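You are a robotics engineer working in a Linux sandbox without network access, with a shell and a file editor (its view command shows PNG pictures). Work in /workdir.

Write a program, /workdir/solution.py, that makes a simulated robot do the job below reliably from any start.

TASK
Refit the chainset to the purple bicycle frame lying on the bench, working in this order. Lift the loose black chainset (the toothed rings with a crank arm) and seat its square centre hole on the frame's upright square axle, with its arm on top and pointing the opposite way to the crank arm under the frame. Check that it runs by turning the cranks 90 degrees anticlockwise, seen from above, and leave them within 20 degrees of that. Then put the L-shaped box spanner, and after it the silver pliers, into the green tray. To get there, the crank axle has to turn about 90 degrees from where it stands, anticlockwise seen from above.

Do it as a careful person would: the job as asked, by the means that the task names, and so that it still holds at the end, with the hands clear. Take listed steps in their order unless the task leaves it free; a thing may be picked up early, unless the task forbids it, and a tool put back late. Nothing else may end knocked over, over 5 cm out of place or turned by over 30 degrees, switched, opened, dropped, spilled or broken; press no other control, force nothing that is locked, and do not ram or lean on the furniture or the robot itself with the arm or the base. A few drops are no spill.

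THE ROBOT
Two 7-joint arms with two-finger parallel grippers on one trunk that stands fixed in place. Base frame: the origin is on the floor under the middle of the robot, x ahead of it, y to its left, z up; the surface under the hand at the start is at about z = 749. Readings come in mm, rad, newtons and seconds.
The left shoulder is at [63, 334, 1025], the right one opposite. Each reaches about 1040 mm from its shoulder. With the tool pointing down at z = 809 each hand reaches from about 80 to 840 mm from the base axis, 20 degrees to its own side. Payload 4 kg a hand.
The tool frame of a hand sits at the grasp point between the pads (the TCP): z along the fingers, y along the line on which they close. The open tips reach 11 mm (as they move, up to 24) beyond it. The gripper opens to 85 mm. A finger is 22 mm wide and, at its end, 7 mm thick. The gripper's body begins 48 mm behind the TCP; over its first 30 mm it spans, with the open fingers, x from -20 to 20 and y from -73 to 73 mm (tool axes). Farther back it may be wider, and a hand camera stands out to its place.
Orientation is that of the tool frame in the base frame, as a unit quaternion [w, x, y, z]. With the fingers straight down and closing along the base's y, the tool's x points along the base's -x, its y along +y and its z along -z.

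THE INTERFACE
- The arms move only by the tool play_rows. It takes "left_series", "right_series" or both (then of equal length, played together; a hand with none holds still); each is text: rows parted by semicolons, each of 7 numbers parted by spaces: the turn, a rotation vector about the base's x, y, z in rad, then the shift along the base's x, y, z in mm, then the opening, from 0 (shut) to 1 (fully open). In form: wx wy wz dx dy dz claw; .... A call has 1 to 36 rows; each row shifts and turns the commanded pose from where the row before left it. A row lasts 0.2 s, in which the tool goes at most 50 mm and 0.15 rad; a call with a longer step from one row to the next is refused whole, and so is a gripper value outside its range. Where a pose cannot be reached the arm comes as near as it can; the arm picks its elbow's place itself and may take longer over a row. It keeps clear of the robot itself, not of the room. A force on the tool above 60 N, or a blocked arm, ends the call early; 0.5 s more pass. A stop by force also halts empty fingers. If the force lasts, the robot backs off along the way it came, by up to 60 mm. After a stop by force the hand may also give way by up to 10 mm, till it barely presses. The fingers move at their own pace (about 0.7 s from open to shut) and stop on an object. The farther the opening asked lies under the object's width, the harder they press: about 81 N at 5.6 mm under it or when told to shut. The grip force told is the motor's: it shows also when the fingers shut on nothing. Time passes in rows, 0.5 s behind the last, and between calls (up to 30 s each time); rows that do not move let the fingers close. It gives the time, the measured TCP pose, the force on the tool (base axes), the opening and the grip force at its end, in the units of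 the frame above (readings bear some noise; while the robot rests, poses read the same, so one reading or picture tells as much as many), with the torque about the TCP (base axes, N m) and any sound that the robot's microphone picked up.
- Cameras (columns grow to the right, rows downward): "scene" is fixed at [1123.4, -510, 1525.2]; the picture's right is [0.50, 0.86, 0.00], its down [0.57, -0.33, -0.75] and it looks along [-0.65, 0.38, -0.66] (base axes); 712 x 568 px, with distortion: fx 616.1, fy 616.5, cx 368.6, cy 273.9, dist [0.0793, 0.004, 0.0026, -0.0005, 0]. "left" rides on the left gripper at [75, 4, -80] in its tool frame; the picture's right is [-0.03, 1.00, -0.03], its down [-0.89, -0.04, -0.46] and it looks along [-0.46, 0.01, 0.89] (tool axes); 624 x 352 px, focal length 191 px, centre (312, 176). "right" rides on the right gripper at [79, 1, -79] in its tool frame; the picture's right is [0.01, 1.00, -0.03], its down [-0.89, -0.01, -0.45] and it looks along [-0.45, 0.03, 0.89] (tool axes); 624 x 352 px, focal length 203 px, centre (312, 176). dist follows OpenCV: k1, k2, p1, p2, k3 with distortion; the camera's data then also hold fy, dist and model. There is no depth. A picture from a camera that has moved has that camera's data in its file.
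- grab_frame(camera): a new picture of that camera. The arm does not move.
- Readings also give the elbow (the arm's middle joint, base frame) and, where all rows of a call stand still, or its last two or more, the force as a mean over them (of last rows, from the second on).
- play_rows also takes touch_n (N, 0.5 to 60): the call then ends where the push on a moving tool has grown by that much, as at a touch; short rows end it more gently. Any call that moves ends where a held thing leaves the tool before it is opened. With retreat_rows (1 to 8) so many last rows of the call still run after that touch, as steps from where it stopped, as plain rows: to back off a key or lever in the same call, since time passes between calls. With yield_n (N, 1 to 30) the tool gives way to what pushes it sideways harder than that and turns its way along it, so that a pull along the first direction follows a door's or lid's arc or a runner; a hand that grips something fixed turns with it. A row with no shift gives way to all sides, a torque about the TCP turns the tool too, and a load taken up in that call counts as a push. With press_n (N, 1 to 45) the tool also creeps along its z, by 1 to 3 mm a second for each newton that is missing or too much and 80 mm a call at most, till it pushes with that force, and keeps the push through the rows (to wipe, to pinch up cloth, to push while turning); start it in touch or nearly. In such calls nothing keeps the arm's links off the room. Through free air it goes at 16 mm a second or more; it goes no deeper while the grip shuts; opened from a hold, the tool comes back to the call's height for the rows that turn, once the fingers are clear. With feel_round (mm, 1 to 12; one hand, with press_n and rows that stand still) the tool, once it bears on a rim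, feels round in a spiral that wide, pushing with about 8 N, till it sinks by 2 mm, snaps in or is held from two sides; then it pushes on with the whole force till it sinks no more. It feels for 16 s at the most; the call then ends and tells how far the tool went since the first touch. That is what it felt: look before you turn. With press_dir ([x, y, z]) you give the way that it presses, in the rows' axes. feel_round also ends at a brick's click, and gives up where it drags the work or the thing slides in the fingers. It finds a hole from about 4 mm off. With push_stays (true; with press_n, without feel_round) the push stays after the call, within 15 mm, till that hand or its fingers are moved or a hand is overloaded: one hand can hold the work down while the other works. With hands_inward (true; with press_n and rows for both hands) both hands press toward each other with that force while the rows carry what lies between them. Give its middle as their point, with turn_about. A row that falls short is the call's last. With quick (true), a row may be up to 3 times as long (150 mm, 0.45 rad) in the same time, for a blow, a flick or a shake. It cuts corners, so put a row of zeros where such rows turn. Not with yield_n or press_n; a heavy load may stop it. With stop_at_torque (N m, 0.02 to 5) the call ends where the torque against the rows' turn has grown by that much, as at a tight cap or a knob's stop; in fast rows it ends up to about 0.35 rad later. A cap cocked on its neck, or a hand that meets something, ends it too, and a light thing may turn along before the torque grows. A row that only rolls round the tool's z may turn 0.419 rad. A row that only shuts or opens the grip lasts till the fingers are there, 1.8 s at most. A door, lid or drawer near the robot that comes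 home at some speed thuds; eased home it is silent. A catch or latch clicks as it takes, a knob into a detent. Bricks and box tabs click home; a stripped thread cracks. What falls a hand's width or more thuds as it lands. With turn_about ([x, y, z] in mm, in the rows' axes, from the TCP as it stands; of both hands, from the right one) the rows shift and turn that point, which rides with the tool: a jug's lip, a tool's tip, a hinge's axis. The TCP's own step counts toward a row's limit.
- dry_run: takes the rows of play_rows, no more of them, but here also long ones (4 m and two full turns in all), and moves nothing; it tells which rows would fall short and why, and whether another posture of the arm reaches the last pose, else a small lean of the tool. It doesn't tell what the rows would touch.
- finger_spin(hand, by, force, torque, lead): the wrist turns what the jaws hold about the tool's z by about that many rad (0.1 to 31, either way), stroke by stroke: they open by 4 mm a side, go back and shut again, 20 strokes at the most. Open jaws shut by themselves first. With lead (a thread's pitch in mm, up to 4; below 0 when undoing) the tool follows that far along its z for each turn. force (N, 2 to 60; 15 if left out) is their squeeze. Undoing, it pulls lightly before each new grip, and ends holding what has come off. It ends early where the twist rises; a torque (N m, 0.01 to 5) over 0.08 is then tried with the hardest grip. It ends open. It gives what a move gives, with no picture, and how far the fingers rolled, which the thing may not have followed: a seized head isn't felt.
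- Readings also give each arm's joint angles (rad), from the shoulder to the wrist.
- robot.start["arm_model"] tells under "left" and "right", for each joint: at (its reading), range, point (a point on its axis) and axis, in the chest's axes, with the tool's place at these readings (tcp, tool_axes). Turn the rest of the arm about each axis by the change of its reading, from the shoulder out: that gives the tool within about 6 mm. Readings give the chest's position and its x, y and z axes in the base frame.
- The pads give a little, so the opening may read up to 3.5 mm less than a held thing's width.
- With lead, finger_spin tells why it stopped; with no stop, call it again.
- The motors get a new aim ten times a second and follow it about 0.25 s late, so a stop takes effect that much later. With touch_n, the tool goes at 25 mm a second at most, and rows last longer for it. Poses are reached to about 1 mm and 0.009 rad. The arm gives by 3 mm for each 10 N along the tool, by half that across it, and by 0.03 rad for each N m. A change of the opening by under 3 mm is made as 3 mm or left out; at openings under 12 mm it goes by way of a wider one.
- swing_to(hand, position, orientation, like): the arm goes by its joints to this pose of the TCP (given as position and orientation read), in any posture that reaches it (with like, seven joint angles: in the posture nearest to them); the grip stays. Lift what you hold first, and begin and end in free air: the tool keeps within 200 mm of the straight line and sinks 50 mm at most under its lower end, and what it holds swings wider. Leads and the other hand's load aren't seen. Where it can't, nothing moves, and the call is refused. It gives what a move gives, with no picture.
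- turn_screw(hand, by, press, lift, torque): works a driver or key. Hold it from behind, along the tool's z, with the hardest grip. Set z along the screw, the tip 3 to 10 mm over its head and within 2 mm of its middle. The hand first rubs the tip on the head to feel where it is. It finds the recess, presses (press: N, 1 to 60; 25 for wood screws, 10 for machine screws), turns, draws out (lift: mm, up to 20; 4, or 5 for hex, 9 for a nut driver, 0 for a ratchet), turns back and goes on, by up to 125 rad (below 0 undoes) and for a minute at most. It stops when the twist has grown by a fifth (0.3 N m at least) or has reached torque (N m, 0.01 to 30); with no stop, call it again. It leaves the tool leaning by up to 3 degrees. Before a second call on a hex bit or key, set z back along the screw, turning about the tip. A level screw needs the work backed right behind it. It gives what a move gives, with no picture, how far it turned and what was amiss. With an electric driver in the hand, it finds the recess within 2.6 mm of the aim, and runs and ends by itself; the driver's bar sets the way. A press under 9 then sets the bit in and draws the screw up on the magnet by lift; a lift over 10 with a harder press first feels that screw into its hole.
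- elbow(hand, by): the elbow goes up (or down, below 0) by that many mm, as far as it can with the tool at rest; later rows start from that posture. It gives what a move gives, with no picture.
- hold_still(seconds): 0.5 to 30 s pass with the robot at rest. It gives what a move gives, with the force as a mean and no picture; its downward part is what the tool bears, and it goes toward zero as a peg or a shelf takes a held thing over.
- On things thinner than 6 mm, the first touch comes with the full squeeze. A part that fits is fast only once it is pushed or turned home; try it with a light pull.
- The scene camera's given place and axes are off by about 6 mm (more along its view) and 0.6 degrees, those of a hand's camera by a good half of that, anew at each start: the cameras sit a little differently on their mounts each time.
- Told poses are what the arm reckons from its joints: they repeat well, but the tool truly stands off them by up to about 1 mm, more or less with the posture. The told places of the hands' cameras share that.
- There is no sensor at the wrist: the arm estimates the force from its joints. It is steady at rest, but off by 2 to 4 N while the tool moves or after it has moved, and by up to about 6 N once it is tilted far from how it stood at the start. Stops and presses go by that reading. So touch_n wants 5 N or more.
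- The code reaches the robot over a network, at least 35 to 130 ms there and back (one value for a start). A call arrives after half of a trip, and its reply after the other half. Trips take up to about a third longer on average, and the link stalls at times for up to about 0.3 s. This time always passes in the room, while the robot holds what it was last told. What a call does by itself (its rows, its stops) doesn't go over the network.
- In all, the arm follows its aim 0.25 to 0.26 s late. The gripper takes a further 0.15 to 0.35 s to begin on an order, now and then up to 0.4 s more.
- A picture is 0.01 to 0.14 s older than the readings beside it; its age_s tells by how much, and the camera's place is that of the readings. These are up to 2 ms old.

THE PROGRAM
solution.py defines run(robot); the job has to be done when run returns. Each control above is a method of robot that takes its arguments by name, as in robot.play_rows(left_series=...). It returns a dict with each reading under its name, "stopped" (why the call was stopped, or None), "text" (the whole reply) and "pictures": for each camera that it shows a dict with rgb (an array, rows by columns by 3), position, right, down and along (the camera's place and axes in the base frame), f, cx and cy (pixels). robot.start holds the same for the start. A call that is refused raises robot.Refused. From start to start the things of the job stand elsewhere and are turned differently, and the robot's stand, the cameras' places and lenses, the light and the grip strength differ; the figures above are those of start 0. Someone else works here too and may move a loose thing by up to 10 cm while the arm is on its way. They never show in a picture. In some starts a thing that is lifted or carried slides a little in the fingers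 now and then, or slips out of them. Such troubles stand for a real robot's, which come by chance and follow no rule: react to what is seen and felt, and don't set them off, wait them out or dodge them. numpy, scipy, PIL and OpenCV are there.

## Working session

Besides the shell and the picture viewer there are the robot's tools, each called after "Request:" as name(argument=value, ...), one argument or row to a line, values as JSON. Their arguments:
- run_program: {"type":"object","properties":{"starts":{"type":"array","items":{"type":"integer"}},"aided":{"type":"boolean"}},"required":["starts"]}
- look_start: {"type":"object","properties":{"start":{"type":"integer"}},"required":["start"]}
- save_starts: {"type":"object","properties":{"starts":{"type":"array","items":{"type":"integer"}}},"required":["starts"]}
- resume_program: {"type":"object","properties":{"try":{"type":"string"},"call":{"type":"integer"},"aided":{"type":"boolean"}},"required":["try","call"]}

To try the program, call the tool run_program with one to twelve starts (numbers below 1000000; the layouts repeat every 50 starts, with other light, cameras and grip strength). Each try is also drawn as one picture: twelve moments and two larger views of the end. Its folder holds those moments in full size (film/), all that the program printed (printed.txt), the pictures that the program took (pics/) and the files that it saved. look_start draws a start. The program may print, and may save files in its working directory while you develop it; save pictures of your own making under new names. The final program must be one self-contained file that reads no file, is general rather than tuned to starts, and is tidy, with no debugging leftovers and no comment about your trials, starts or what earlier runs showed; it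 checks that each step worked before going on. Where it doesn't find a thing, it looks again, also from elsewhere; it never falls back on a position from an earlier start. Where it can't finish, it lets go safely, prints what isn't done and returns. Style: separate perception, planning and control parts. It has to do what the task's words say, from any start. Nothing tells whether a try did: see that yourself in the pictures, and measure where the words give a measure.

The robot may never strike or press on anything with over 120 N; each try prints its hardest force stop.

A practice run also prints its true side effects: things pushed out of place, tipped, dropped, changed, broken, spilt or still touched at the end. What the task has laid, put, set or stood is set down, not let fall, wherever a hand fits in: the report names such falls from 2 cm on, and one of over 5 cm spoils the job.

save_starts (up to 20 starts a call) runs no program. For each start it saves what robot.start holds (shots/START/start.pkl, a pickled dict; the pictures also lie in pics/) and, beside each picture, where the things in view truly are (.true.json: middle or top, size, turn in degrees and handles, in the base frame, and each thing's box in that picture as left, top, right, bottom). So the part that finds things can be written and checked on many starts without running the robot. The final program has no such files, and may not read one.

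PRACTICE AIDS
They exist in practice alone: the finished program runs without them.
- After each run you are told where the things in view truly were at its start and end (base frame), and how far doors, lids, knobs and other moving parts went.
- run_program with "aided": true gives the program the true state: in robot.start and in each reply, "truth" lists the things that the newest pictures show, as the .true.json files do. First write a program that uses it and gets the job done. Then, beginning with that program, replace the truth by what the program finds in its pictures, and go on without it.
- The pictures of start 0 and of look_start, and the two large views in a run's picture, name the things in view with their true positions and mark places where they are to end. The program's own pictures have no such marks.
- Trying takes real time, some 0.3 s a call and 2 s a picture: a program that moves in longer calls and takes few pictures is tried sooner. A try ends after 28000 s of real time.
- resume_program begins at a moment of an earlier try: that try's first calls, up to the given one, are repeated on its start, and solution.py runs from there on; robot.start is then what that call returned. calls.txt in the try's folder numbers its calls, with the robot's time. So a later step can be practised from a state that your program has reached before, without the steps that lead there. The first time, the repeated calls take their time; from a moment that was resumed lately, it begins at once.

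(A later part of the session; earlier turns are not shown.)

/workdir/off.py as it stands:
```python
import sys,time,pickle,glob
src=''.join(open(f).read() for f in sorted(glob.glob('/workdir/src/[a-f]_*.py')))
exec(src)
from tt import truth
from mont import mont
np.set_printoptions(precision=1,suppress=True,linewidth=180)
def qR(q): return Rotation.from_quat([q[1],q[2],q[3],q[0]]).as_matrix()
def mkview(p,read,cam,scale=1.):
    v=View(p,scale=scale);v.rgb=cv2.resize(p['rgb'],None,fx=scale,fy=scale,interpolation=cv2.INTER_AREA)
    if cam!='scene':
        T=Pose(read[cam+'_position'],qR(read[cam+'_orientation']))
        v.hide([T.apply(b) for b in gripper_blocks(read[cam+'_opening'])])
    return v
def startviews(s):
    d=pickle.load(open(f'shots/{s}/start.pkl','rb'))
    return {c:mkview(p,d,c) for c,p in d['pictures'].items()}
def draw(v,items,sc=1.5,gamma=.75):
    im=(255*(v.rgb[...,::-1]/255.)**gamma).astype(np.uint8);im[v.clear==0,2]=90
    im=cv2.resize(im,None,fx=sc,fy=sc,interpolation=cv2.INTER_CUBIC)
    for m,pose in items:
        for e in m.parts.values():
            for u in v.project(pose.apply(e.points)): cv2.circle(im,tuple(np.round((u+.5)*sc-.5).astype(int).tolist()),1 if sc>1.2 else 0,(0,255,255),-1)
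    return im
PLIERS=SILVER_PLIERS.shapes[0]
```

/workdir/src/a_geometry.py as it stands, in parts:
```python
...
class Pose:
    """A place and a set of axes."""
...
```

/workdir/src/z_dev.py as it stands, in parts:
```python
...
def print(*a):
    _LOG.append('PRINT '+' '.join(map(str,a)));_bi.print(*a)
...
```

```bash
cd /workdir && cat src/a_geometry.py src/b_shapes.py
```

```text
"""Refit a chainset to a bicycle frame, give the cranks a quarter turn and put two tools away.

The parts of this file: geometry, shapes, perception, planning, control and the job itself.
Lengths are in mm and angles in degrees, in the robot's base frame unless said otherwise.
"""
import contextlib
import copy
import itertools
from collections import Counter, namedtuple

import cv2
import numpy as np
from scipy.ndimage import map_coordinates
from scipy.spatial import ConvexHull
from scipy.spatial.distance import cdist
from scipy.spatial.transform import Rotation

# ======================================================================================
# Geometry
# ======================================================================================

UP = np.array([0.0, 0.0, 1.0])


def wrap(angle):
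    return (angle + 180.0) % 360.0 - 180.0


def direction(angle):
    return np.array([np.cos(np.radians(angle)), np.sin(np.radians(angle)), 0.0])


def bearing(vector):
    return float(np.degrees(np.arctan2(vector[1], vector[0])))


def rotation(vector):
    """The matrix of a rotation vector given in rad."""
    return Rotation.from_rotvec(vector).as_matrix()


def about_z(angle):
    c, s, _ = direction(angle)
    return np.array([[c, -s, 0.0], [s, c, 0.0], [0.0, 0.0, 1.0]])


def tool_axes(heading, tilt=0.0):
    """Fingers down with the camera's side toward `heading`, leaning that way by `tilt`."""
    c, s, _ = direction(tilt)
    return about_z(heading) @ np.array([[c, 0.0, s], [0.0, -1.0, 0.0], [s, 0.0, -c]])


class Pose:
    """A place and a set of axes."""

    def __init__(self, position, axes=None):
        self.p = np.array(position, float)
        self.R = np.eye(3) if axes is None else axes

    def __matmul__(self, other):
        return Pose(self.p + self.R @ other.p, self.R @ other.R)

    def inverse(self):
        return Pose(-self.R.T @ self.p, self.R.T)

    def apply(self, points):
        return np.asarray(points, float) @ self.R.T + self.p

    def shifted(self, shift):
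        return Pose(self.p + shift, self.R)

    def at_height(self, z):
        return Pose([self.p[0], self.p[1], z], self.R)

    def turn_to(self, other):
        """The rotation vector, in rad, that takes these axes to the other's."""
        return Rotation.from_matrix(other.R @ self.R.T).as_rotvec()

    def is_near(self, other, distance, angle):
        return (np.linalg.norm(other.p - self.p) <= distance
                and np.degrees(np.linalg.norm(self.turn_to(other))) <= angle)

    @property
    def yaw(self):
        return bearing(self.R[:, 0])

    @property
    def slope(self):
        return float(np.degrees(np.arccos(np.clip(abs(self.R[2, 2]), 0.0, 1.0))))


HALF_TURN = Pose([0.0, 0.0, 0.0], about_z(180))


# ======================================================================================
# Shapes: what the things look like from above, each in its own frame
# ======================================================================================

# A stretch of outline: points, and normals that point to the side where `channel` is higher.
# An edge that is not `signed` may have either side brighter, as on polished steel.
Edge = namedtuple("Edge", "points normals channel signed")
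# A shape's parts are edges; one of which less than `least_shown` is in view counts as partly missing.
# A plain shape, which much else resembles, has a `weight` under 1 and so has to fit better.
Shape = namedtuple("Shape", "parts reach least_shown weight")


def circle(radius, z, angles, centre=(0.0, 0.0)):
    normals = np.array([direction(a) for a in angles])
    return normals * radius + [centre[0], centre[1], z], normals


def line(corners, spacing):
    """Even samples along a polyline of (x, y, z, ...) rows, with normals to its right."""
    corners = np.array(corners, float)
    steps = np.diff(corners[:, :2], axis=0)
    marks = np.r_[0.0, np.cumsum(np.linalg.norm(steps, axis=1))]
    count = max(1, round(marks[-1] / spacing))
    along = (np.arange(count) + 0.5) * marks[-1] / count
    samples = np.stack([np.interp(along, marks, column) for column in corners.T], axis=1)
    normals = [direction(bearing(steps[k - 1]) - 90.0) for k in np.searchsorted(marks, along)]
    return samples, np.array(normals)


def joined(*outlines):
    return tuple(np.vstack(arrays) for arrays in zip(*outlines))


def tube(spine, spacing):
    """Both sides of a tube whose spine is a list of (x, y, z, radius)."""
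    samples, normals = line(spine, spacing)
    return joined(*[(samples[:, :3] + side * normals * samples[:, 3:], side * normals)
                    for side in (1, -1)])


def rectangle(half_x, half_y, z, corner, spacing):
    sides = []
    for angle, out, half in zip((0, 90, 180, 270), (half_x, half_y) * 2, (half_y, half_x) * 2):
        side = line([(out, corner - half, z), (out, half - corner, z)], spacing)
        sides.append([array @ about_z(angle).T for array in side])
    return joined(*sides)


def mirrored(outline):
    return tuple(array * [1, -1, 1] for array in outline)


def darker(outline):
    return Edge(outline[0], outline[1], "light", True)


def richer(outline, channel):
    return Edge(outline[0], -outline[1], channel, True)


def steel(outline):
    return richer(outline, "cool")


def either(outline):
    return Edge(outline[0], outline[1], "light", False)


def together(*edges):
    return Edge(*joined(*[edge[:2] for edge in edges]), *edges[0][2:])


def balls(*spines):
    """Spheres, as rows of (x, y, z, radius), that fill tubes with these spines."""
    return np.vstack([np.linspace(a, b, 2 + int(np.linalg.norm(np.subtract(a, b)) / 14))
                      for spine in spines for a, b in zip(spine, spine[1:])])


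def placed(spheres, pose):
    return np.c_[pose.apply(spheres[:, :3]), spheres[:, 3]]


def shape(least_shown=0.45, weight=1.0, **parts):
    reach = max(np.linalg.norm(edge.points[:, :2], axis=1).max() for edge in parts.values())
    return Shape(parts, reach, least_shown, weight)


# The frame, from the middle of the axle's top. The x axis points away from the bench's edge.
AXLE_HEIGHT = 190.0
FRAME_TUBES = {
    "down": [(30, -9, -77, 18), (125, -48, -77, 28), (400, -167, -77, 28)],
    "link": [(20, 18, -80, 15), (176, 145, -80, 15)],
    "seat": [(286, -80, -77, 18), (310, 50, -77, 20), (301, 180, -77, 20)],
    "upper_stay": [(30, 68, -60, 11), (-5, 125, -58, 12), (-31, 200, -55, 12), (-83, 385, -55, 10)],
}
FRAME_EXTRAS = [
    [(30, 68, -110, 12), (-25, 170, -140, 12), (-70, 300, -165, 12), (-108, 430, -180, 14)],
    [(176, 145, -62, 12), (-85, 445, -55, 14), (-140, 496, -42, 22), (-208, 532, -50, 28)],
    [(-150, 490, -42, 22), (-200, 495, -45, 26), (-204, 452, -62, 26)],
    [(-7, 337, -39, 6), (-30, 490, -35, 6), (-100, 545, -35, 6), (-172, 528, -37, 14)],
    [(0, 0, -170, 24), (0, 0, -20, 24)],
]
FRAME = shape(**{name: richer(tube(spine, 14), "purple") for name, spine in FRAME_TUBES.items()})
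FRAME_BODY = balls(*FRAME_TUBES.values(), *FRAME_EXTRAS)

# The axle's square end, and the crank under the frame with x along its arm.
AXLE = shape(end=together(darker(rectangle(4.0, 4.0, 0, 0.8, 0.9)), richer(rectangle(5.75, 5.75, 0, 1.2, 1.3), "light")),
             cup=either(circle(22.5, -35.1, range(0, 360, 12))))
LOWER_CRANK_SIDES = tube([(60, 0, -151, 13), (146, 0, -149, 10.5)], 5)
LOWER_CRANK = shape(0.9, shade=darker(LOWER_CRANK_SIDES), hue=steel(LOWER_CRANK_SIDES))
LOWER_CRANK_BODY = balls([(0, 0, -158, 18), (163, 0, -153, 15)])

# The chainset, from the middle of the hub's top, with x along its arm.
HUB_WIDTH = 36.0
HUB_DEPTH = 33.0
RING_FACE_DEPTH = 9.0
RING_RADIUS = 101.3
CRANK_ARM = [(102, 0, 5, 13.5), (128, 0, 8, 12.6), (156, 0, 10, 11.5)]
CRANK_LENGTH = 170.0
STUD_ANGLES = (59.2, 131.2, 203.2, 275.2)


def studs(pitch_radius, z, radius):
    return joined(*[circle(radius, z, range(0, 360, 45), pitch_radius * direction(angle))
                    for angle in STUD_ANGLES])


GAP_ANGLES = [a for a in range(20, 335, 4) if min(abs(a - s) for s in STUD_ANGLES) > 6]
RING = shape(guard=darker(circle(RING_RADIUS, -11.0, range(16, 345, 4))),
             gap=richer(circle(92.4, -15.6, GAP_ANGLES), "light"))
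BOLTS = richer(studs(87.2, -7.15, 3.57), "light")
RIVETS = richer(studs(48.1, -11.2, 2.28), "light")
CHAINSET_FAR = shape(**RING.parts, bolts=BOLTS, rivets=RIVETS, arm=darker(joined(
    tube(CRANK_ARM, 4), circle(15.0, 12, range(-110, 111, 20), (CRANK_LENGTH, 0)))))
CLOSE_PARTS = {"ring": together(*RING.parts.values()), "studs": together(BOLTS, RIVETS)}
CHAINSET_NEAR = shape(0.25, **CLOSE_PARTS, hole=either(rectangle(6.13, 6.13, 0, 1.2, 1.0)))
CHAINSET_SEATED = shape(0.25, **CLOSE_PARTS, bore=darker(rectangle(4.0, 4.0, -1.5, 0.8, 0.9)))
CHAINSET_BODY = balls([(0, 0, -15, 18), (CRANK_LENGTH, 0, 5, 16)],
                      [(*(91 * direction(a))[:2], -15, 11) for a in range(0, 361, 15)],
                      [(*(55 * direction(a))[:2], -20, 14) for a in range(0, 361, 30)])

# The tray and the tools, from the surface that they lie on, with x along them.
TRAY_HALF = np.array([170.0, 85.0])
TRAY_HEIGHT = 40.0
TRAY_FLOOR = 3.0
TRAY_WALL = 6.0
TRAY = shape(rim=richer(rectangle(*TRAY_HALF, TRAY_HEIGHT - 2, 12, 7), "green"))
LONG_SIDES = tube([(end * (TRAY_HALF[0] - 20), 0, TRAY_HEIGHT - 2, TRAY_HALF[1]) for end in (-1, 1)], 5)
TRAY_NEAR = shape(0.3, hue=richer(LONG_SIDES, "green"), shade=darker(LONG_SIDES))

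PLIERS_HANDLE = tube([(-126, 16.4, 5, 4.5), (-110, 18.2, 5, 4.5), (-92, 17.9, 5, 4.5),
                      (-72, 13.8, 5, 4.5), (-50, 7.5, 5, 4.5)], 6)
PLIERS_NECK = line([(-13, 5, 5), (-31, 7, 5), (-50, 12, 5)], 5)
PLIERS_JAW = line([(62, 6.5, 8), (58, 9.5, 8), (46.5, 14.3, 8), (31, 17.6, 8), (16, 16.9, 8),
                   (2, 12.2, 8), (-5, 11, 8), (-10, 6.5, 8)], 4)
PLIERS_PIVOT = np.array([3.0, 0.0, 0.0])


def pliers(opened):
    """The pliers with their joint opened by so many degrees more than in the outlines."""
    def swung(outline, angle):
        return (outline[0] - PLIERS_PIVOT) @ about_z(angle).T + PLIERS_PIVOT, outline[1] @ about_z(angle).T

    handle, jaw = swung(joined(PLIERS_HANDLE, PLIERS_NECK), -opened / 2), swung(PLIERS_JAW, opened / 2)
    return shape(left=steel(handle), right=steel(mirrored(handle)), head=steel(joined(jaw, mirrored(jaw))))


PLIERS_ON_EDGE = shape(weight=0.84, sides=steel(tube([(-126, 0, 18, 6.4), (-25, 0, 18, 5.2), (60, 0, 18, 6)], 6)),
                       tip=steel(line([(62, -3, 18), (62, 3, 18)], 2)),
                       butt=steel(line([(-128, 4, 18), (-128, -4, 18)], 2)))
PLIERS_FLAT = [pliers(opened) for opened in sorted(range(-6, 34, 3), key=abs)]

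SPANNER_OUTLINES = {
    "shaft": tube([(-58, 0, 15, 7), (80, 0, 15, 7)], 7),
    "socket": joined(tube([(88, 0, 15, 10.5), (112, 0, 15, 10.5)], 5),
                     line([(116, -7, 15), (116, 7, 15)], 3)),
    "bend": tube([(-60, 0, 16, 7), (-68, 2, 16, 7), (-75, 7, 16, 7), (-78, 15, 16, 7),
                  (-79, 30, 17, 7)], 5),
    "leg": joined(tube([(-79, 34, 18, 9.5), (-79, 48, 18, 9.5)], 4),
                  line([(-73, 52, 18), (-85, 52, 18)], 3)),
}
SPANNER = shape(**{name: steel(part) for name, part in SPANNER_OUTLINES.items()})
SPANNER_FLIPPED = shape(**{name: steel(mirrored(part)) for name, part in SPANNER_OUTLINES.items()})
SPANNER_LEG_UP = [shape(weight=0.92, shaft=steel(tube([(-58, 0, 11, 7), (80, 0, 11, 7)], 7)),
                        socket=SPANNER.parts["socket"], leg=steel(circle(11.5, 52, range(60, 301, 20), (-83, lean))),
                        mouth=darker(circle(7.5, 52, range(0, 360, 30), (-83, lean)))) for lean in (18, -18)]

# `holds` are the places along a tool where the fingers may take it; it balances at the first.
# `squeezed` is the shape that it takes in the fingers, if it doesn't stay as it lay.
Tool = namedtuple("Tool", "name shapes holds squeezed")
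BOX_SPANNER = Tool("box spanner", [SPANNER, SPANNER_FLIPPED, *SPANNER_LEG_UP], (0.0, 30.0, -25.0), None)
SILVER_PLIERS = Tool("pliers", PLIERS_FLAT + [PLIERS_ON_EDGE], (-20.0, 3.0, -42.0), PLIERS_FLAT[0])


def on_green(tool):
    """A tool as it looks on the tray's floor."""
    def paled(model):
        return model._replace(parts={name: edge._replace(channel="pale") for name, edge in model.parts.items()})

    return tool._replace(shapes=[paled(model) for model in tool.shapes])


def outline_points(model):
    return np.vstack([edge.points for edge in model.parts.values()])


def width_at(model, hold):
    x, y, _ = outline_points(model).T
    return 2 * np.abs(y[np.abs(x - hold) < 12]).max()


def tool_body(model):
    points = outline_points(model)[::3]
    return np.c_[points, np.full(len(points), 4.0)]


# The hand, a little open, in the tool frame: fingers, wrist, camera and the camera's bracket.
FINGERTIPS = np.array([(0, 23, 10, 12), (0, -23, 10, 12)], float)
HAND_BODY = np.vstack([FINGERTIPS] + [
    [(0, side * 26, -12, 14), (0, side * 38, -38, 22), (0, side * 42, -66, 26),
     (55, side * 25, -170, 28)] for side in (1, -1)] + [
    [(0, 0, z, 47) for z in range(-95, -320, -30)], [(70, 0, -85, 25), (50, 0, -120, 25)]])


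def fingertip_reach(opening):
    """How far the fingertips stand beyond the TCP; they swing forward as they close."""
    return np.sqrt(57.15 ** 2 - (opening / 2 - 5.3) ** 2) - 33.15


def gripper_blocks(opening):
    """Convex blocks, as corner points in the tool frame, that cover the gripper."""
    half, tip = opening / 2, fingertip_reach(opening)
    sections = [[(14, half - 2, half + 12, tip + 2), (14, half - 2, half + 14, tip - 42)],
                [(16, half - 2, half + 20, tip - 40), (21, half - 6, half + 32, tip - 66)],
                [(21, half - 6, half + 32, tip - 64), (21, 0, 70, -100)],
                [(34, 0, 40, -62), (38, 0, 42, -90)]]
    return [np.array([(sx * x, side * y, z) for x, inner, outer, z in block
                      for sx in (1, -1) for y in (inner, outer)])
            for block in sections for side in (1, -1)]
```

```bash
cd /workdir && cat src/c_perception.py src/z_dev.py
```

```text
# ======================================================================================
# Perception
# ======================================================================================

Sighting = namedtuple("Sighting", "pose score shape")
SLIDE = (0, 1, 5)
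SLIDE_AND_RISE = (0, 1, 2, 5)
ALL_WAYS = (0, 1, 2, 3, 4, 5)
BENCH_GUESS = 749.0
CERTAIN = 0.92


def ramp(values, low, high):
    return np.clip((values - low) / (high - low), 0.0, 1.0)


def colour_channels(rgb):
    """Brightness and hues, scaled so that a clear edge is a step of about 1 or more."""
    red, green, blue = cv2.split(cv2.GaussianBlur(rgb, (0, 0), 0.8))
    total = red + green + blue + 30.0
    return {"light": np.sqrt(cv2.GaussianBlur(rgb.mean(axis=2), (0, 0), 0.6) + 4.0),
            "purple": 3.0 * ramp((blue - green) / total, 0.02, 0.09),
            "green": 3.0 * ramp((green - red) / total, 0.04, 0.11),
            "pale": 15.0 * (red - green) / total + 0.5 * np.sqrt(red + 4.0),
            "cool": 30.0 * (blue - np.maximum(red, green)) / total}


class View:
    """One picture with its camera's geometry and a mask of what is not hidden in it."""

    def __init__(self, picture, correction=(0.0, 0.0, 0.0), scale=1.0):
        self.origin = np.array(picture["position"], float) + correction
        self.axes = np.array([picture["right"], picture["down"], picture["along"]], float)
        self.focal = scale * np.array([picture["f"], picture.get("fy", picture["f"])], float)
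        self.centre = scale * (np.array([picture["cx"], picture["cy"]], float) + 0.5) - 0.5
        self.distortion = picture.get("dist")
        self.channels = colour_channels(cv2.resize(np.asarray(picture["rgb"], np.float32), None, fx=scale, fy=scale,
                                                   interpolation=cv2.INTER_AREA))
        self.clear = np.zeros(self.channels["light"].shape, np.uint8)
        self.clear[2:-2, 2:-2] = 1

    def project(self, points):
        local = (np.asarray(points, float) - self.origin) @ self.axes.T
        flat = local[..., :2] / np.maximum(local[..., 2:], 1.0)
        if self.distortion is not None:
            k1, k2, p1, p2 = self.distortion[:4]
            x, y = flat[..., :1], flat[..., 1:]
            r2 = x * x + y * y
            flat = flat * (1 + k1 * r2 + k2 * r2 ** 2 + 2 * (p1 * y + p2 * x)) + r2 * [p2, p1]
        return np.clip(flat * self.focal + self.centre, -1e4, 1e4)

    def hide(self, blocks):
        """Mask out what lies behind these convex blocks."""
        for corners in blocks:
            corners = corners[(corners - self.origin) @ self.axes[2] > 5.0]
            if len(corners) > 2:
                hull = cv2.convexHull(np.round(self.project(corners)).astype(np.int32))
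                cv2.fillConvexPoly(self.clear, hull, 0)

    def behind(self, spheres, margin):
        """A copy of this view that leaves out what these spheres cover."""
        view = copy.copy(self)
        view.clear = self.clear.copy()
        disc = np.array([direction(angle) for angle in range(0, 360, 30)]) @ self.axes
        view.hide(sphere[:3] + (sphere[3] + margin) * disc for sphere in spheres)
        return view

    def sample(self, channel, pixels, order=1):
        return map_coordinates(self.channels[channel], [pixels[..., 1], pixels[..., 0]],
                               order=order, mode="nearest")

    def shows(self, pixels):
        return map_coordinates(self.clear, [pixels[..., 1], pixels[..., 0]], order=0) > 0

    def trace(self, edge, pose):
        """Where an edge falls in the picture, and its unit normals there."""
        points, normals = pose.apply(edge.points), edge.normals @ pose.R.T
        pixels = self.project(points)
        along = self.project(points + np.cross(pose.R[:, 2], normals)) - pixels
        across = along[:, ::-1] * [1, -1] / (np.linalg.norm(along, axis=1, keepdims=True) + 1e-9)
        outward = ((self.project(points + normals) - pixels) * across).sum(axis=1, keepdims=True)
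        return pixels, np.where(outward < 0, -across, across)


def plane_grid(xs, ys):
    return np.stack(np.meshgrid(xs, ys, [0.0], indexing="ij"), axis=-1)[:, :, 0]


def edge_directions(gradient, signed, softness):
    """Gradients (complex) cut to about unit length; unsigned ones have their angle doubled."""
    size = np.abs(gradient) + 1e-9
    return (gradient / size) ** (1 if signed else 2) * size / np.hypot(size, softness)


def edge_field(views, grid, channel, signed):
    """Edge directions on a flat grid of points, averaged over the views that show them."""
    total, count = 0.0, 0.0
    for view in views:
        pixels = view.project(grid)
        plan = cv2.GaussianBlur(view.sample(channel, pixels), (0, 0), 0.8)
        shown = cv2.erode(view.shows(pixels).astype(np.uint8), np.ones((3, 3), np.uint8))
        along_x, along_y = np.gradient(plan)
        total = total + shown * edge_directions(along_x + 1j * along_y, signed, 0.15)
        count = count + shown
    return (total / np.maximum(count, 1.0)).astype(np.complex64)


def scan(views, model, plane, half_size, step, yaws, count=1):
    """The poses in a patch of a plane at which the model's outline fits the views best."""
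    margin = int(model.reach / step) + 2
    cells = [2 * int(half / step) + 1 for half in half_size]
    xs, ys = [(np.arange(n + 2 * margin) - n // 2 - margin) * step for n in cells]
    grid, fields, responses = plane_grid(xs, ys), {}, {}

    def response(edge, z, angle):
        layer = (edge.channel, edge.signed, 4 * step * round(z / (4 * step)))
        sector = round(angle * (1 if edge.signed else 2) / 22.5) % 16
        if layer not in fields:
            fields[layer] = edge_field(views, plane.apply(grid + layer[2] * UP), *layer[:2])
        if (layer, sector) not in responses:
            c, s, _ = 100 * direction(22.5 * sector)
            responses[layer, sector] = (c * fields[layer].real + s * fields[layer].imag).astype(np.int8)
        return responses[layer, sector]

    best, best_yaw = np.full(cells, -np.inf), np.zeros(cells)
    for yaw in yaws:
        score = np.zeros(cells, np.int16)
        for edge in model.parts.values():
            offsets = np.round(edge.points @ about_z(yaw).T / step).astype(int) + margin
            angles = np.degrees(np.arctan2(edge.normals[:, 1], edge.normals[:, 0])) + yaw
            for (i, j, _), z, angle in zip(offsets.tolist(), edge.points[:, 2].tolist(), angles.tolist()):
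                score += response(edge, z, angle)[i:i + cells[0], j:j + cells[1]]
        best_yaw[score > best] = yaw
        best = np.maximum(best, score)

    poses = []
    for _ in range(count):
        i, j = np.unravel_index(best.argmax(), best.shape)
        poses.append(plane @ Pose([xs[i + margin], ys[j + margin], 0.0], about_z(best_yaw[i, j])))
        best[max(i - 15, 0):i + 16, max(j - 15, 0):j + 16] = -np.inf
    return poses


def edge_offsets(view, edge, pixels, normals, reach):
    """For each outline point: how many pixels away the picture's edge lies, and its weight."""
    steps = np.arange(-reach - 0.5, reach + 0.6, 0.25)
    profile = view.sample(edge.channel, pixels[:, None] + normals[:, None] * steps[:, None], order=2)
    slope, steps = profile[:, 4:] - profile[:, :-4], steps[2:-2]
    slope = slope if edge.signed else np.abs(slope)
    peak = (slope * (1 - 0.4 * (steps / (reach + 1)) ** 2)).argmax(axis=1)
    near = np.abs(np.arange(len(steps)) - peak[:, None]) <= 3
    peak = np.where(near, slope, -np.inf).argmax(axis=1)
    inside = (peak > 0) & (peak < len(steps) - 1)
    peak = np.clip(peak, 1, len(steps) - 2)
    before, top, after = (slope[np.arange(len(peak)), peak + k] for k in (-1, 0, 1))
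    fine = np.clip(0.5 * (before - after) / np.minimum(before - 2 * top + after, -1e-6), -1, 1)
    offsets = steps[peak] + 0.25 * fine
    shown = view.shows(pixels) & view.shows(pixels + normals * offsets[:, None])
    return offsets, ramp(top, 0.08, 0.4) * inside * shown


def refine(views, model, pose, freedoms, reaches):
    """Move the pose until the outline lies on the edges, looking ever fewer pixels aside."""
    freedoms = list(freedoms)
    units = np.array([1.0, 1.0, 1.0] + [1.0 / model.reach] * 3)
    for reach in reaches:
        slopes, offsets, weights = [], [], []
        for view, edge in itertools.product(views, model.parts.values()):
            pixels, normals = view.trace(edge, pose)
            offset, weight = edge_offsets(view, edge, pixels, normals, reach)
            points = pose.apply(edge.points)
            moved = [view.project(points + twist[:3] + np.cross(twist[3:], points - pose.p))
                     for twist in np.diag(units)[freedoms]]
            slopes.append(((np.array(moved) - pixels) * normals).sum(axis=2).T)
            offsets.append(offset)
            weights.append(weight)
        slopes, offsets, weights = np.vstack(slopes), np.hstack(offsets), np.hstack(weights)
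        change = np.zeros(len(freedoms))
        for tolerance in reach * np.array([0.6, 0.4, 0.25, 0.18, 0.18]):
            trust = weights / (1 + ((offsets - slopes @ change) / tolerance) ** 2)
            normal = slopes.T @ (slopes * trust[:, None]) + 0.02 * np.eye(len(freedoms))
            change = np.linalg.solve(normal, slopes.T @ (trust * offsets))
        twist = np.zeros(6)
        twist[freedoms] = change * units[freedoms]
        pose = Pose(pose.p + twist[:3], rotation(twist[3:]) @ pose.R)
    return pose


def part_scores(views, model, pose):
    """For each part of the model, how well the views bear it out: 0 not at all, 1 fully."""
    scores = {}
    for name, edge in model.parts.items():
        total, shown_count = 0.0, 0.0
        for view in views:
            pixels, normals = view.trace(edge, pose)
            spots = pixels + normals * np.array([-0.6, 0.0, 0.6])[:, None, None]
            across, along = [view.sample(edge.channel, spots + way) - view.sample(edge.channel, spots - way)
                             for way in (normals, normals[:, ::-1] * [1, -1])]
            match = edge_directions(across + 1j * along, edge.signed, 0.3).real.max(axis=0)
            shown = view.shows(pixels)
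            total += match[shown].sum()
            shown_count += shown.sum()
        scores[name] = total / max(shown_count, model.least_shown * len(edge.points))
    return scores


def judge(views, model, pose):
    """A sighting scores well only if every part of the model is borne out."""
    scores = list(part_scores(views, model, pose).values())
    return Sighting(pose, model.weight * (0.6 * np.mean(scores) + 0.4 * min(scores)), model)


def best_of(sightings, enough=np.inf):
    """The best of the sightings, or the first that is good enough."""
    best = None
    for sighting in sightings:
        if best is None or sighting.score > best.score:
            best = sighting
        if best.score >= enough:
            break
    return best


def locate(views, model, plane, half_size, step, yaws, freedoms, count=3):
    poses = scan(views, model, plane, half_size, step, yaws, count)
    return best_of(judge(views, model, refine(views, model, pose, freedoms, (4, 3, 2, 2)))
                   for pose in poses)


def locate_anywhere(view, model, height, step, yaws, freedoms, count=3):
    """Search all of the bench that the arms can reach and that the view may show."""
    middle = np.clip(view.origin[1], -250.0, 250.0)
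    return locate([view], model, Pose([560.0, middle, height]), (360, 560), step, yaws, freedoms, count)


def credible(sighting, least):
    return sighting if sighting.score >= least else None


def see_frame(view):
    height = BENCH_GUESS + AXLE_HEIGHT
    return credible(locate_anywhere(view, FRAME, height, 4, range(0, 360, 2), SLIDE_AND_RISE, 2), 0.3)


def lower_crank_score(views, flat):
    """How well the two best views show the crank under the frame pointing about as this flat faces."""
    poses = [flat @ Pose([0, 0, 0], about_z(aside)) for aside in np.arange(-10, 10.5, 0.5)]
    scores = [best_of(judge([view], LOWER_CRANK, pose) for pose in poses).score for view in views]
    return np.mean(sorted(scores)[-2:])


def see_axle(views, frame):
    """The top of the axle, turned so that x is the flat that faces along the lower crank."""
    square = best_of(locate(views, AXLE, frame.shifted(rise * UP), (24, 24), 0.7, range(0, 90, 5),
                            SLIDE_AND_RISE, 1) for rise in range(-30, 31, 6))
    flats = [square.pose @ Pose([0, 0, 0], about_z(angle)) for angle in range(0, 360, 90)]
    below = [view.behind(placed(FRAME_BODY, Pose(square.pose.p, frame.R)), 3) for view in views]
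    crank = best_of(Sighting(flat, lower_crank_score(below, flat), AXLE) for flat in flats)
    return credible(square, 0.5) and credible(crank, 0.5)


def settle_chainset(view, model, guess, yaws):
    """Fit the ring, then its turn; if it doesn't fit as guessed, try it leaning every way."""
    def fit(pose, freedoms):
        pose = refine([view], RING, pose, freedoms, (8, 6, 4, 3, 2))
        pose = scan([view], model, pose, (4, 4), 1.3, yaws)[0]
        return judge([view], model, refine([view], model, pose, ALL_WAYS, (3, 2, 2, 1.5, 1.5)))

    sighting = fit(guess, (0, 1, 2))
    for lean in (0.25, 0.5):
        if sighting.score < 0.75:
            sighting = best_of([sighting] + [fit(guess @ Pose([0, 0, 0], rotation(lean * direction(way))), range(5))
                                             for way in range(0, 360, 60)])
    return sighting


def see_chainset(view, bench):
    rings = [locate_anywhere(view, RING, bench + HUB_DEPTH + rise, 3, [0], (0, 1, 2), 2)
             for rise in range(-10, 171, 15)]
    sightings = []
    while rings and len(sightings) < 3 and not any(sighting.score > 0.75 for sighting in sightings):
        guess = best_of(rings).pose
        sightings.append(settle_chainset(view, CHAINSET_FAR, guess, np.arange(0, 360, 1.5)))
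        rings = [ring for ring in rings if not ring.pose.is_near(guess, 40, 180)]
    return credible(best_of(sightings), 0.55)


def see_chainset_closely(view, model, expected):
    """The chainset's pose to a fraction of a millimetre, from just above its hub.

    If it isn't just where expected, it is sought higher and lower, and dipping as it may in the jaws.
    """
    def fit(pose):
        return judge([view], model, refine([view], model, pose, ALL_WAYS, (4, 3, 2, 2, 1.5, 1.5)))

    sighting = fit(expected)
    guesses = {(rise, 0) for rise in range(-24, 25, 3)} | set(itertools.product((0, -3, -6), range(-3, 31, 3)))
    for rise, dip in sorted(guesses, key=lambda guess: abs(guess[0]) + abs(guess[1])):
        if part_scores([view], model, sighting.pose)["studs"] > 0.9:
            return credible(sighting, 0.45)
        guess = Pose(expected.p + rise * UP, rotation(-np.radians(dip) * view.axes[0]) @ expected.R)
        sighting = best_of([sighting, fit(scan([view], model, guess, (24, 24), 1.2, np.arange(-9, 10, 1.5))[0])])
    return credible(sighting, 0.55)


def see_tray(view, bench):
    return credible(locate_anywhere(view, TRAY, bench, 3, range(0, 180, 2), SLIDE, 1), 0.5)


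def see_tray_closely(view, known):
    """The tray from just above it, where its long sides show but its ends may not."""
    pose, score, model = locate([view], TRAY_NEAR, known, (0, 120), 2, range(-30, 31), SLIDE, 1)
    lengthwise = pose.R[:, 0] * (pose.R[:, 0] @ (known.p - pose.p))
    return credible(Sighting(pose.shifted(lengthwise), score, model), 0.3)


def see_tool(view, tool, bench):
    sightings = (locate_anywhere(view, model, bench, 2, range(0, 360, 3), SLIDE, 4) for model in tool.shapes)
    return credible(best_of(sightings, CERTAIN), 0.68)


def see_tool_in_tray(view, tool, tray):
    sightings = (locate([view], model, tray.shifted(TRAY_FLOOR * UP), TRAY_HALF, 2, range(0, 360, 3), SLIDE)
                 for model in on_green(tool).shapes)
    return credible(best_of(sightings, CERTAIN), 0.7)


def see_tool_closely(view, tool, expected):
    """The tool on the surface where it is expected: its direction is surer than its distance."""
    sightings = (locate([view], model, expected, (110, 110), 2, range(-45, 46, 3), freedoms, 2)
                 for model in tool.shapes for freedoms in (SLIDE, SLIDE_AND_RISE))
    pose, score, model = best_of(sightings, CERTAIN)
    ray = pose.p - view.origin
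    return credible(Sighting(pose.shifted(ray * (expected.p[2] - pose.p[2]) / ray[2]), score, model), 0.55)


def see_clutter(view, middle):
    """Spheres on all that is hidden, dark or of another hue, on the bench round a bare middle."""
    grid = plane_grid(np.arange(-240, 241, 3), np.arange(-390, 391, 3)) + middle + 8 * UP
    pixels = view.project(grid)
    hue, light = (cv2.GaussianBlur(view.sample(channel, pixels), (0, 0), 1.0) for channel in ("cool", "light"))
    bare = np.median(hue[np.linalg.norm(grid - middle, axis=2) < 110])
    dark = light < 0.82 * cv2.morphologyEx(light, cv2.MORPH_CLOSE, np.ones((13, 13), np.uint8))
    odd = dark | (hue > bare + 0.55) | (view.sample("green", pixels) > 1.5) | ~view.shows(pixels)
    spots = np.unique(12 * np.round(grid[odd] / 12), axis=0)
    return np.c_[spots, np.full(len(spots), 6.0)]




# ---------------------------------------------------------------- development wrapper
import pickle as _pk, time as _tm, traceback as _tb, builtins as _bi
_LOG=[];_REC=[];_ARGS=[]
def _fmt(v):
    if isinstance(v,Sighting): return '%s s=%.2f'%(_fmt(v.pose),v.score)
    if isinstance(v,Pose): return '(%.1f %.1f %.1f y%.1f t%.1f)'%(*v.p,v.yaw,v.slope)
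    if isinstance(v,(tuple,list)): return '['+' '.join(_fmt(x) for x in v)+']'
    if isinstance(v,float): return '%.2f'%v
    return str(v)[:40].replace('\n',' ')
def print(*a):
    _LOG.append('PRINT '+' '.join(map(str,a)));_bi.print(*a)
def _note(*a): _LOG.append('NOTE '+' '.join(map(_fmt,a)))
class _Spy:
    def __init__(s,r): s.r=r;s.start=r.start;s.Refused=r.Refused;s.n=0;s.keep('start',{},r.start)
    def keep(s,name,k,r):
        d=dict(r);d['pictures']={c:{a:b for a,b in p.items() if a!='rgb'} for c,p in r.get('pictures',{}).items()}
        _REC.append((s.n,name,k,d))
    def __getattr__(s,name):
        def f(**k):
            s.n+=1
            try: r=getattr(s.r,name)(**k)
            except s.r.Refused as e:
                _LOG.append(f'{s.n} {name} REFUSED {e}');_REC.append((s.n,name,k,str(e)));raise
            s.keep(name,k,r)
            h=k.get('hand') or ('left' if 'left_series' in k else 'right' if 'right_series' in k else None)
            if h and h+'_position' in r:
                w,x,y,z=r[h+'_orientation'];P=Pose(r[h+'_position'],Rotation.from_quat([x,y,z,w]).as_matrix())
                o={a:b for a,b in k.items() if a in('touch_n','press_n','feel_round')}
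                _LOG.append('%d t%.0f %s %s n%d %s %s op%.1f F%s q%s %s %s'%(s.n,r['time_s'],name[:5],h[0],k.get(h+'_series','').count(';')+1,o or '',_fmt(P),r[h+'_opening'],r[h+'_contact_force'],np.degrees(r[h+'_joint angles']).round().astype(int).tolist(),(r['stopped'] or '')[:45],r.get('heard','')))
            else: _LOG.append(f'{s.n} {name} {k}')
            return r
        return f
def _trace(name):
    g=globals()[name]
    def f(*a,**k):
        t=_tm.process_time();r=g(*a,**k);_ARGS.append((len(_REC)-1,name,[(x.p,x.R) if isinstance(x,Pose) else x.name if isinstance(x,Tool) else list(x.parts) if isinstance(x,Shape) else x if isinstance(x,float) else None for x in a]));_LOG.append('    %s -> %s  %.1fs'%(name,_fmt(r),_tm.process_time()-t));return r
    globals()[name]=f
for _n in [n for n in list(globals()) if n.startswith('see_')]+['plan_hub_grip','plan_tray_place','plan_handover_place']: _trace(_n)
_cred=credible
def credible(s,l):
    if s.score<l:_LOG.append('    rejected '+_fmt(s))
    return _cred(s,l)
_look=Hand.look
def _lk(s,*a,**k):
    v=_look(s,*a,**k);_REC[-1][2]['err']=(s.pose.R@s.camera_error).tolist();return v
Hand.look=_lk
_run=run
def run(robot):
    np.set_printoptions(precision=1,suppress=True)
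    spy=_Spy(robot)
    try: _run(spy)
    except Exception: print(_tb.format_exc())
    open('log.txt','w').write('\n'.join(_LOG)+'\n');_pk.dump(_REC,open('rec.pkl','wb'));_pk.dump(_ARGS,open('args.pkl','wb'))
```

```bash
cd /workdir && cat rv.py | head -80; cat rt.py; ls runs | wc -l
```

```text
from off import *
from PIL import Image
import os
class Run:
    def __init__(s,n,st='*'):
        s.dir=glob.glob('runs/%03d_start%s'%(int(n),st))[0];s.rec=pickle.load(open(s.dir+'/rec.pkl','rb'));s.log=open(s.dir+'/log.txt').read().split('\n')
    def view(s,n,cam=None,scale=1.):
        read={}
        for k,name,a,r in s.rec[:n+1]:
            if isinstance(r,dict): read.update(r)
        cam=cam or a['camera'];p=dict(r['pictures'][cam]);files=[f for f in sorted(glob.glob(s.dir+'/pics/*.png')) if '/000_' not in f];idx=[x[0] for x in s.rec if x[1]=='grab_frame']
        p['rgb']=np.array(Image.open(files[idx.index(n)] if n else f'{s.dir}/pics/000_{cam}.png').convert('RGB'))
        p['position']=np.array(p['position'])+a.get('err',0);v=mkview(p,read,cam,scale);v.read=read;v.truth={t['name']:t for t in read.get('truth',[])}
        if cam!='scene':v.hand=Pose(read[cam+'_position'],qR(read[cam+'_orientation']))
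        return v
    def looks(s,what):
        out=[];last=None
        for l in s.log:
            if 'grab_frame' in l:last=int(l.split()[0])
            if l.strip().startswith(what+' ->'):out.append((last,l))
        return out
def ps(V,m,p): return {k:round(float(x),2) for k,x in part_scores(V,m,p).items()}
def fmt(v):
    if isinstance(v,Sighting): return '%s s=%.2f'%(fmt(v.pose),v.score)
    if isinstance(v,Pose): return '(%.1f %.1f %.1f y%.1f t%.1f)'%(*v.p,v.yaw,v.slope)
    return str(v)
import re
def LP(l):
    m=re.search(r'\((\S+) (\S+) (\S+) y(\S+)',l)
    return m and Pose([float(x) for x in m.groups()[:3]],about_z(float(m.group(4))))
def allruns(*ns): return [(n,int(d.split('start')[1])) for n in ns for d in sorted(glob.glob('runs/%03d_start*'%n))]
def ortho(v,pose,x0,x1,y0,y1,z,sc=2):
    xs,ys=np.arange(x0,x1,1/sc),np.arange(y1,y0,-1/sc)
    g=np.stack(np.meshgrid(xs,ys,[z]),-1)[:,:,0];u=v.project(pose.apply(g)).astype(np.float32)
    return cv2.remap(v.rgb[...,::-1].copy(),u[...,0],u[...,1],cv2.INTER_CUBIC)
from rv import *
class FakeRobot: start={}
def job_of(r):
    fr=LP(r.looks('see_frame')[0][1]);ax=LP(r.looks('see_axle')[0][1])
    job=Job(FakeRobot);job.frame=fr;job.move_seat(ax@HALF_TURN);job.cranks=job.seat@Pose([0,0,0],about_z(92))
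    job.tray=LP(r.looks('see_tray')[0][1]).at_height(job.bench)
    return job
if __name__=='__main__':
  ims=[]
  for n,s in allruns(13,15,16,18)[int(sys.argv[1]):int(sys.argv[2])]:
    r=Run(n,s);job=job_of(r);c,l=[x for x in r.looks('see_tool') if LP(x[1])][0];sp=LP(l).at_height(job.bench)
    v=r.view(c);si=best_of(judge([v],m,LP(l)) for m in BOX_SPANNER.shapes)
    job.found['box spanner']=sp
    load=tool_body(si.shape);side,grip,place=job.plan_transfer(BOX_SPANNER,sp,load)
    if place is None: print(s,'handover');continue
    start=sp@grip
    if hasattr(job,'plan_carry'): route=job.plan_carry(side,start,place.shifted(HOVER*UP)@grip,loaded_hand(load,grip))
    else: route=plan_route(side,start,place.shifted(HOVER*UP)@grip,loaded_hand(load,grip),job.obstacles(),job.bench+np.array([115,290]))
    poses=interpolate(side,[start]+route,30)
    sc=.5;x0,x1,y0,y1=150,800,-400,500
    ct=r.looks('see_tray')[0][0]
    im=ortho(v,Pose([0,0,0]),x0,x1,y0,y1,job.bench,sc);im2=ortho(r.view(ct),Pose([0,0,0]),x0,x1,y0,y1,job.bench,sc);im[:int(450*sc)]=im2[:int(450*sc)]
    px=lambda p:(int((p[0]-x0)*sc),int((y1-p[1])*sc))
    for b in placed(CHAINSET_BODY,job.cranks): cv2.circle(im,px(b),int(b[3]*sc),(0,0,255),1)
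    for i,p in enumerate(poses):
        t=p@grip.inverse();q=t.apply([(116,0,0),(-79,0,0),(-79,50 if si.shape is SPANNER else -50,0)])
        if i%2==0: cv2.polylines(im,[np.array([px(a) for a in q])],False,(255,100,0) if i>8 else (0,200,255),1)
        cv2.circle(im,px(p.p),2,(0,255,0),-1)
    nn=job.frame.R[:,0];e=sp.p-35*nn;tt=np.cross(UP,nn);cv2.line(im,px(e-300*tt),px(e+800*tt),(255,0,255),1)
    cv2.putText(im,'%d h%d'%(s,max(p.p[2] for p in poses)-job.bench),(5,15),0,.5,(0,255,255),2)
    print(s,side,'min depth after row 8',round(min((p.p-e)@nn for p in poses[8:])),'rows',len(poses),'h',round(max(p.p[2] for p in poses)-job.bench))
    ims.append(im)
  while len(ims)%5: ims.append(ims[0]*0)
  cv2.imwrite('v/rt.png',np.vstack([np.hstack(ims[i:i+5]) for i in range(0,len(ims),5)]))
98
```

```bash
cd /workdir && ls runs | cut -c1-3 | uniq -c | tr '\n' ' '; cat > elb.py <<'E'
from rv import *
out=[]
for d in sorted(glob.glob('runs/0*_start*')):
    try: rec=pickle.load(open(d+'/rec.pkl','rb'))
    except Exception: continue
    read={};best=None
    for n,name,a,r in rec:
        if not isinstance(r,dict): continue
        read.update(r)
        if name!='play_rows':continue
        side='left' if 'left_series' in a else 'right';oth='right' if side=='left' else 'left'
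        P=Pose(read[side+'_position'],qR(read[side+'_orientation']))
        w=P.p-310*P.R[:,2];e=np.array(read[oth+'_elbow'])
        dxy=np.hypot(*(w-e)[:2]);d3=np.linalg.norm(w-e)
        if best is None or d3<best[0]: best=(d3,dxy,d[5:],n,side,P.p.round(),e.round())
    if best: out.append(best)
for b in sorted(out,key=lambda b:b[0])[:25]: print('%.0f %.0f'%b[:2],*b[2:])
E
python3 elb.py
```

```text
      1 003       1 004       1 005       1 006       1 007       1 008       1 009       2 010       4 011       1 012       6 013       1 014      10 015      12 016       1 017      12 018       4 019       4 020       1 021       1 022       8 023       8 024       4 025      12 026 119 95 025_start50 121 right [348. 247. 986.] [ 304.  331. 1368.]
226 178 024_start73 160 left [ 334. -231.  949.] [ 245. -385. 1399.]
236 226 015_start9 84 right [473. 183. 988.] [ 304.  332. 1368.]
245 145 016_start61 81 right [399. 233. 866.] [ 296.  335. 1373.]
248 156 022_start35 100 right [397. 272. 886.] [ 270.  360. 1388.]
256 216 024_start63 71 left [ 348. -254.  954.] [ 220. -429. 1401.]
257 218 025_start63 70 left [ 349. -254.  955.] [ 219. -429. 1402.]
258 197 018_start30 15 right [624. 167. 984.] [ 305.  332. 1367.]
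259 182 024_start59 106 right [434. 192. 868.] [ 313.  329. 1361.]
261 193 013_start29 61 right [479. 232. 877.] [ 310.  329. 1363.]
262 241 025_start72 92 right [471. 150. 953.] [ 309.  328. 1364.]
268 247 024_start72 106 right [471. 145. 952.] [ 307.  330. 1366.]
271 237 013_start4 69 left [ 366. -232.  959.] [ 225. -422. 1401.]
274 235 018_start38 15 right [658.  91. 981.] [ 307.  331. 1366.]
278 181 015_start11 112 right [388. 219. 868.] [ 271.  359. 1388.]
278 222 018_start34 15 right [656. 148. 983.] [ 308.  329. 1365.]
279 229 013_start0 15 right [693.  84. 991.] [ 311.  329. 1363.]
279 240 025_start73 72 left [ 332. -224.  948.] [ 220. -435. 1400.]
281 227 023_start50 15 right [685.  94. 987.] [ 304.  332. 1368.]
281 227 024_start50 15 right [684.  91. 988.] [ 303.  331. 1368.]
284 223 016_start22 85 right [500. 206. 876.] [ 312.  328. 1362.]
288 260 024_start52 124 left [ 420. -215.  966.] [ 237. -398. 1401.]
294 222 011_start3 62 right [495. 207. 860.] [ 311.  330. 1363.]
294 201 011_start29 15 right [726. 132. 985.] [ 307.  329. 1365.]
295 248 023_start56 15 right [692. 134. 988.] [ 308.  331. 1365.]
```

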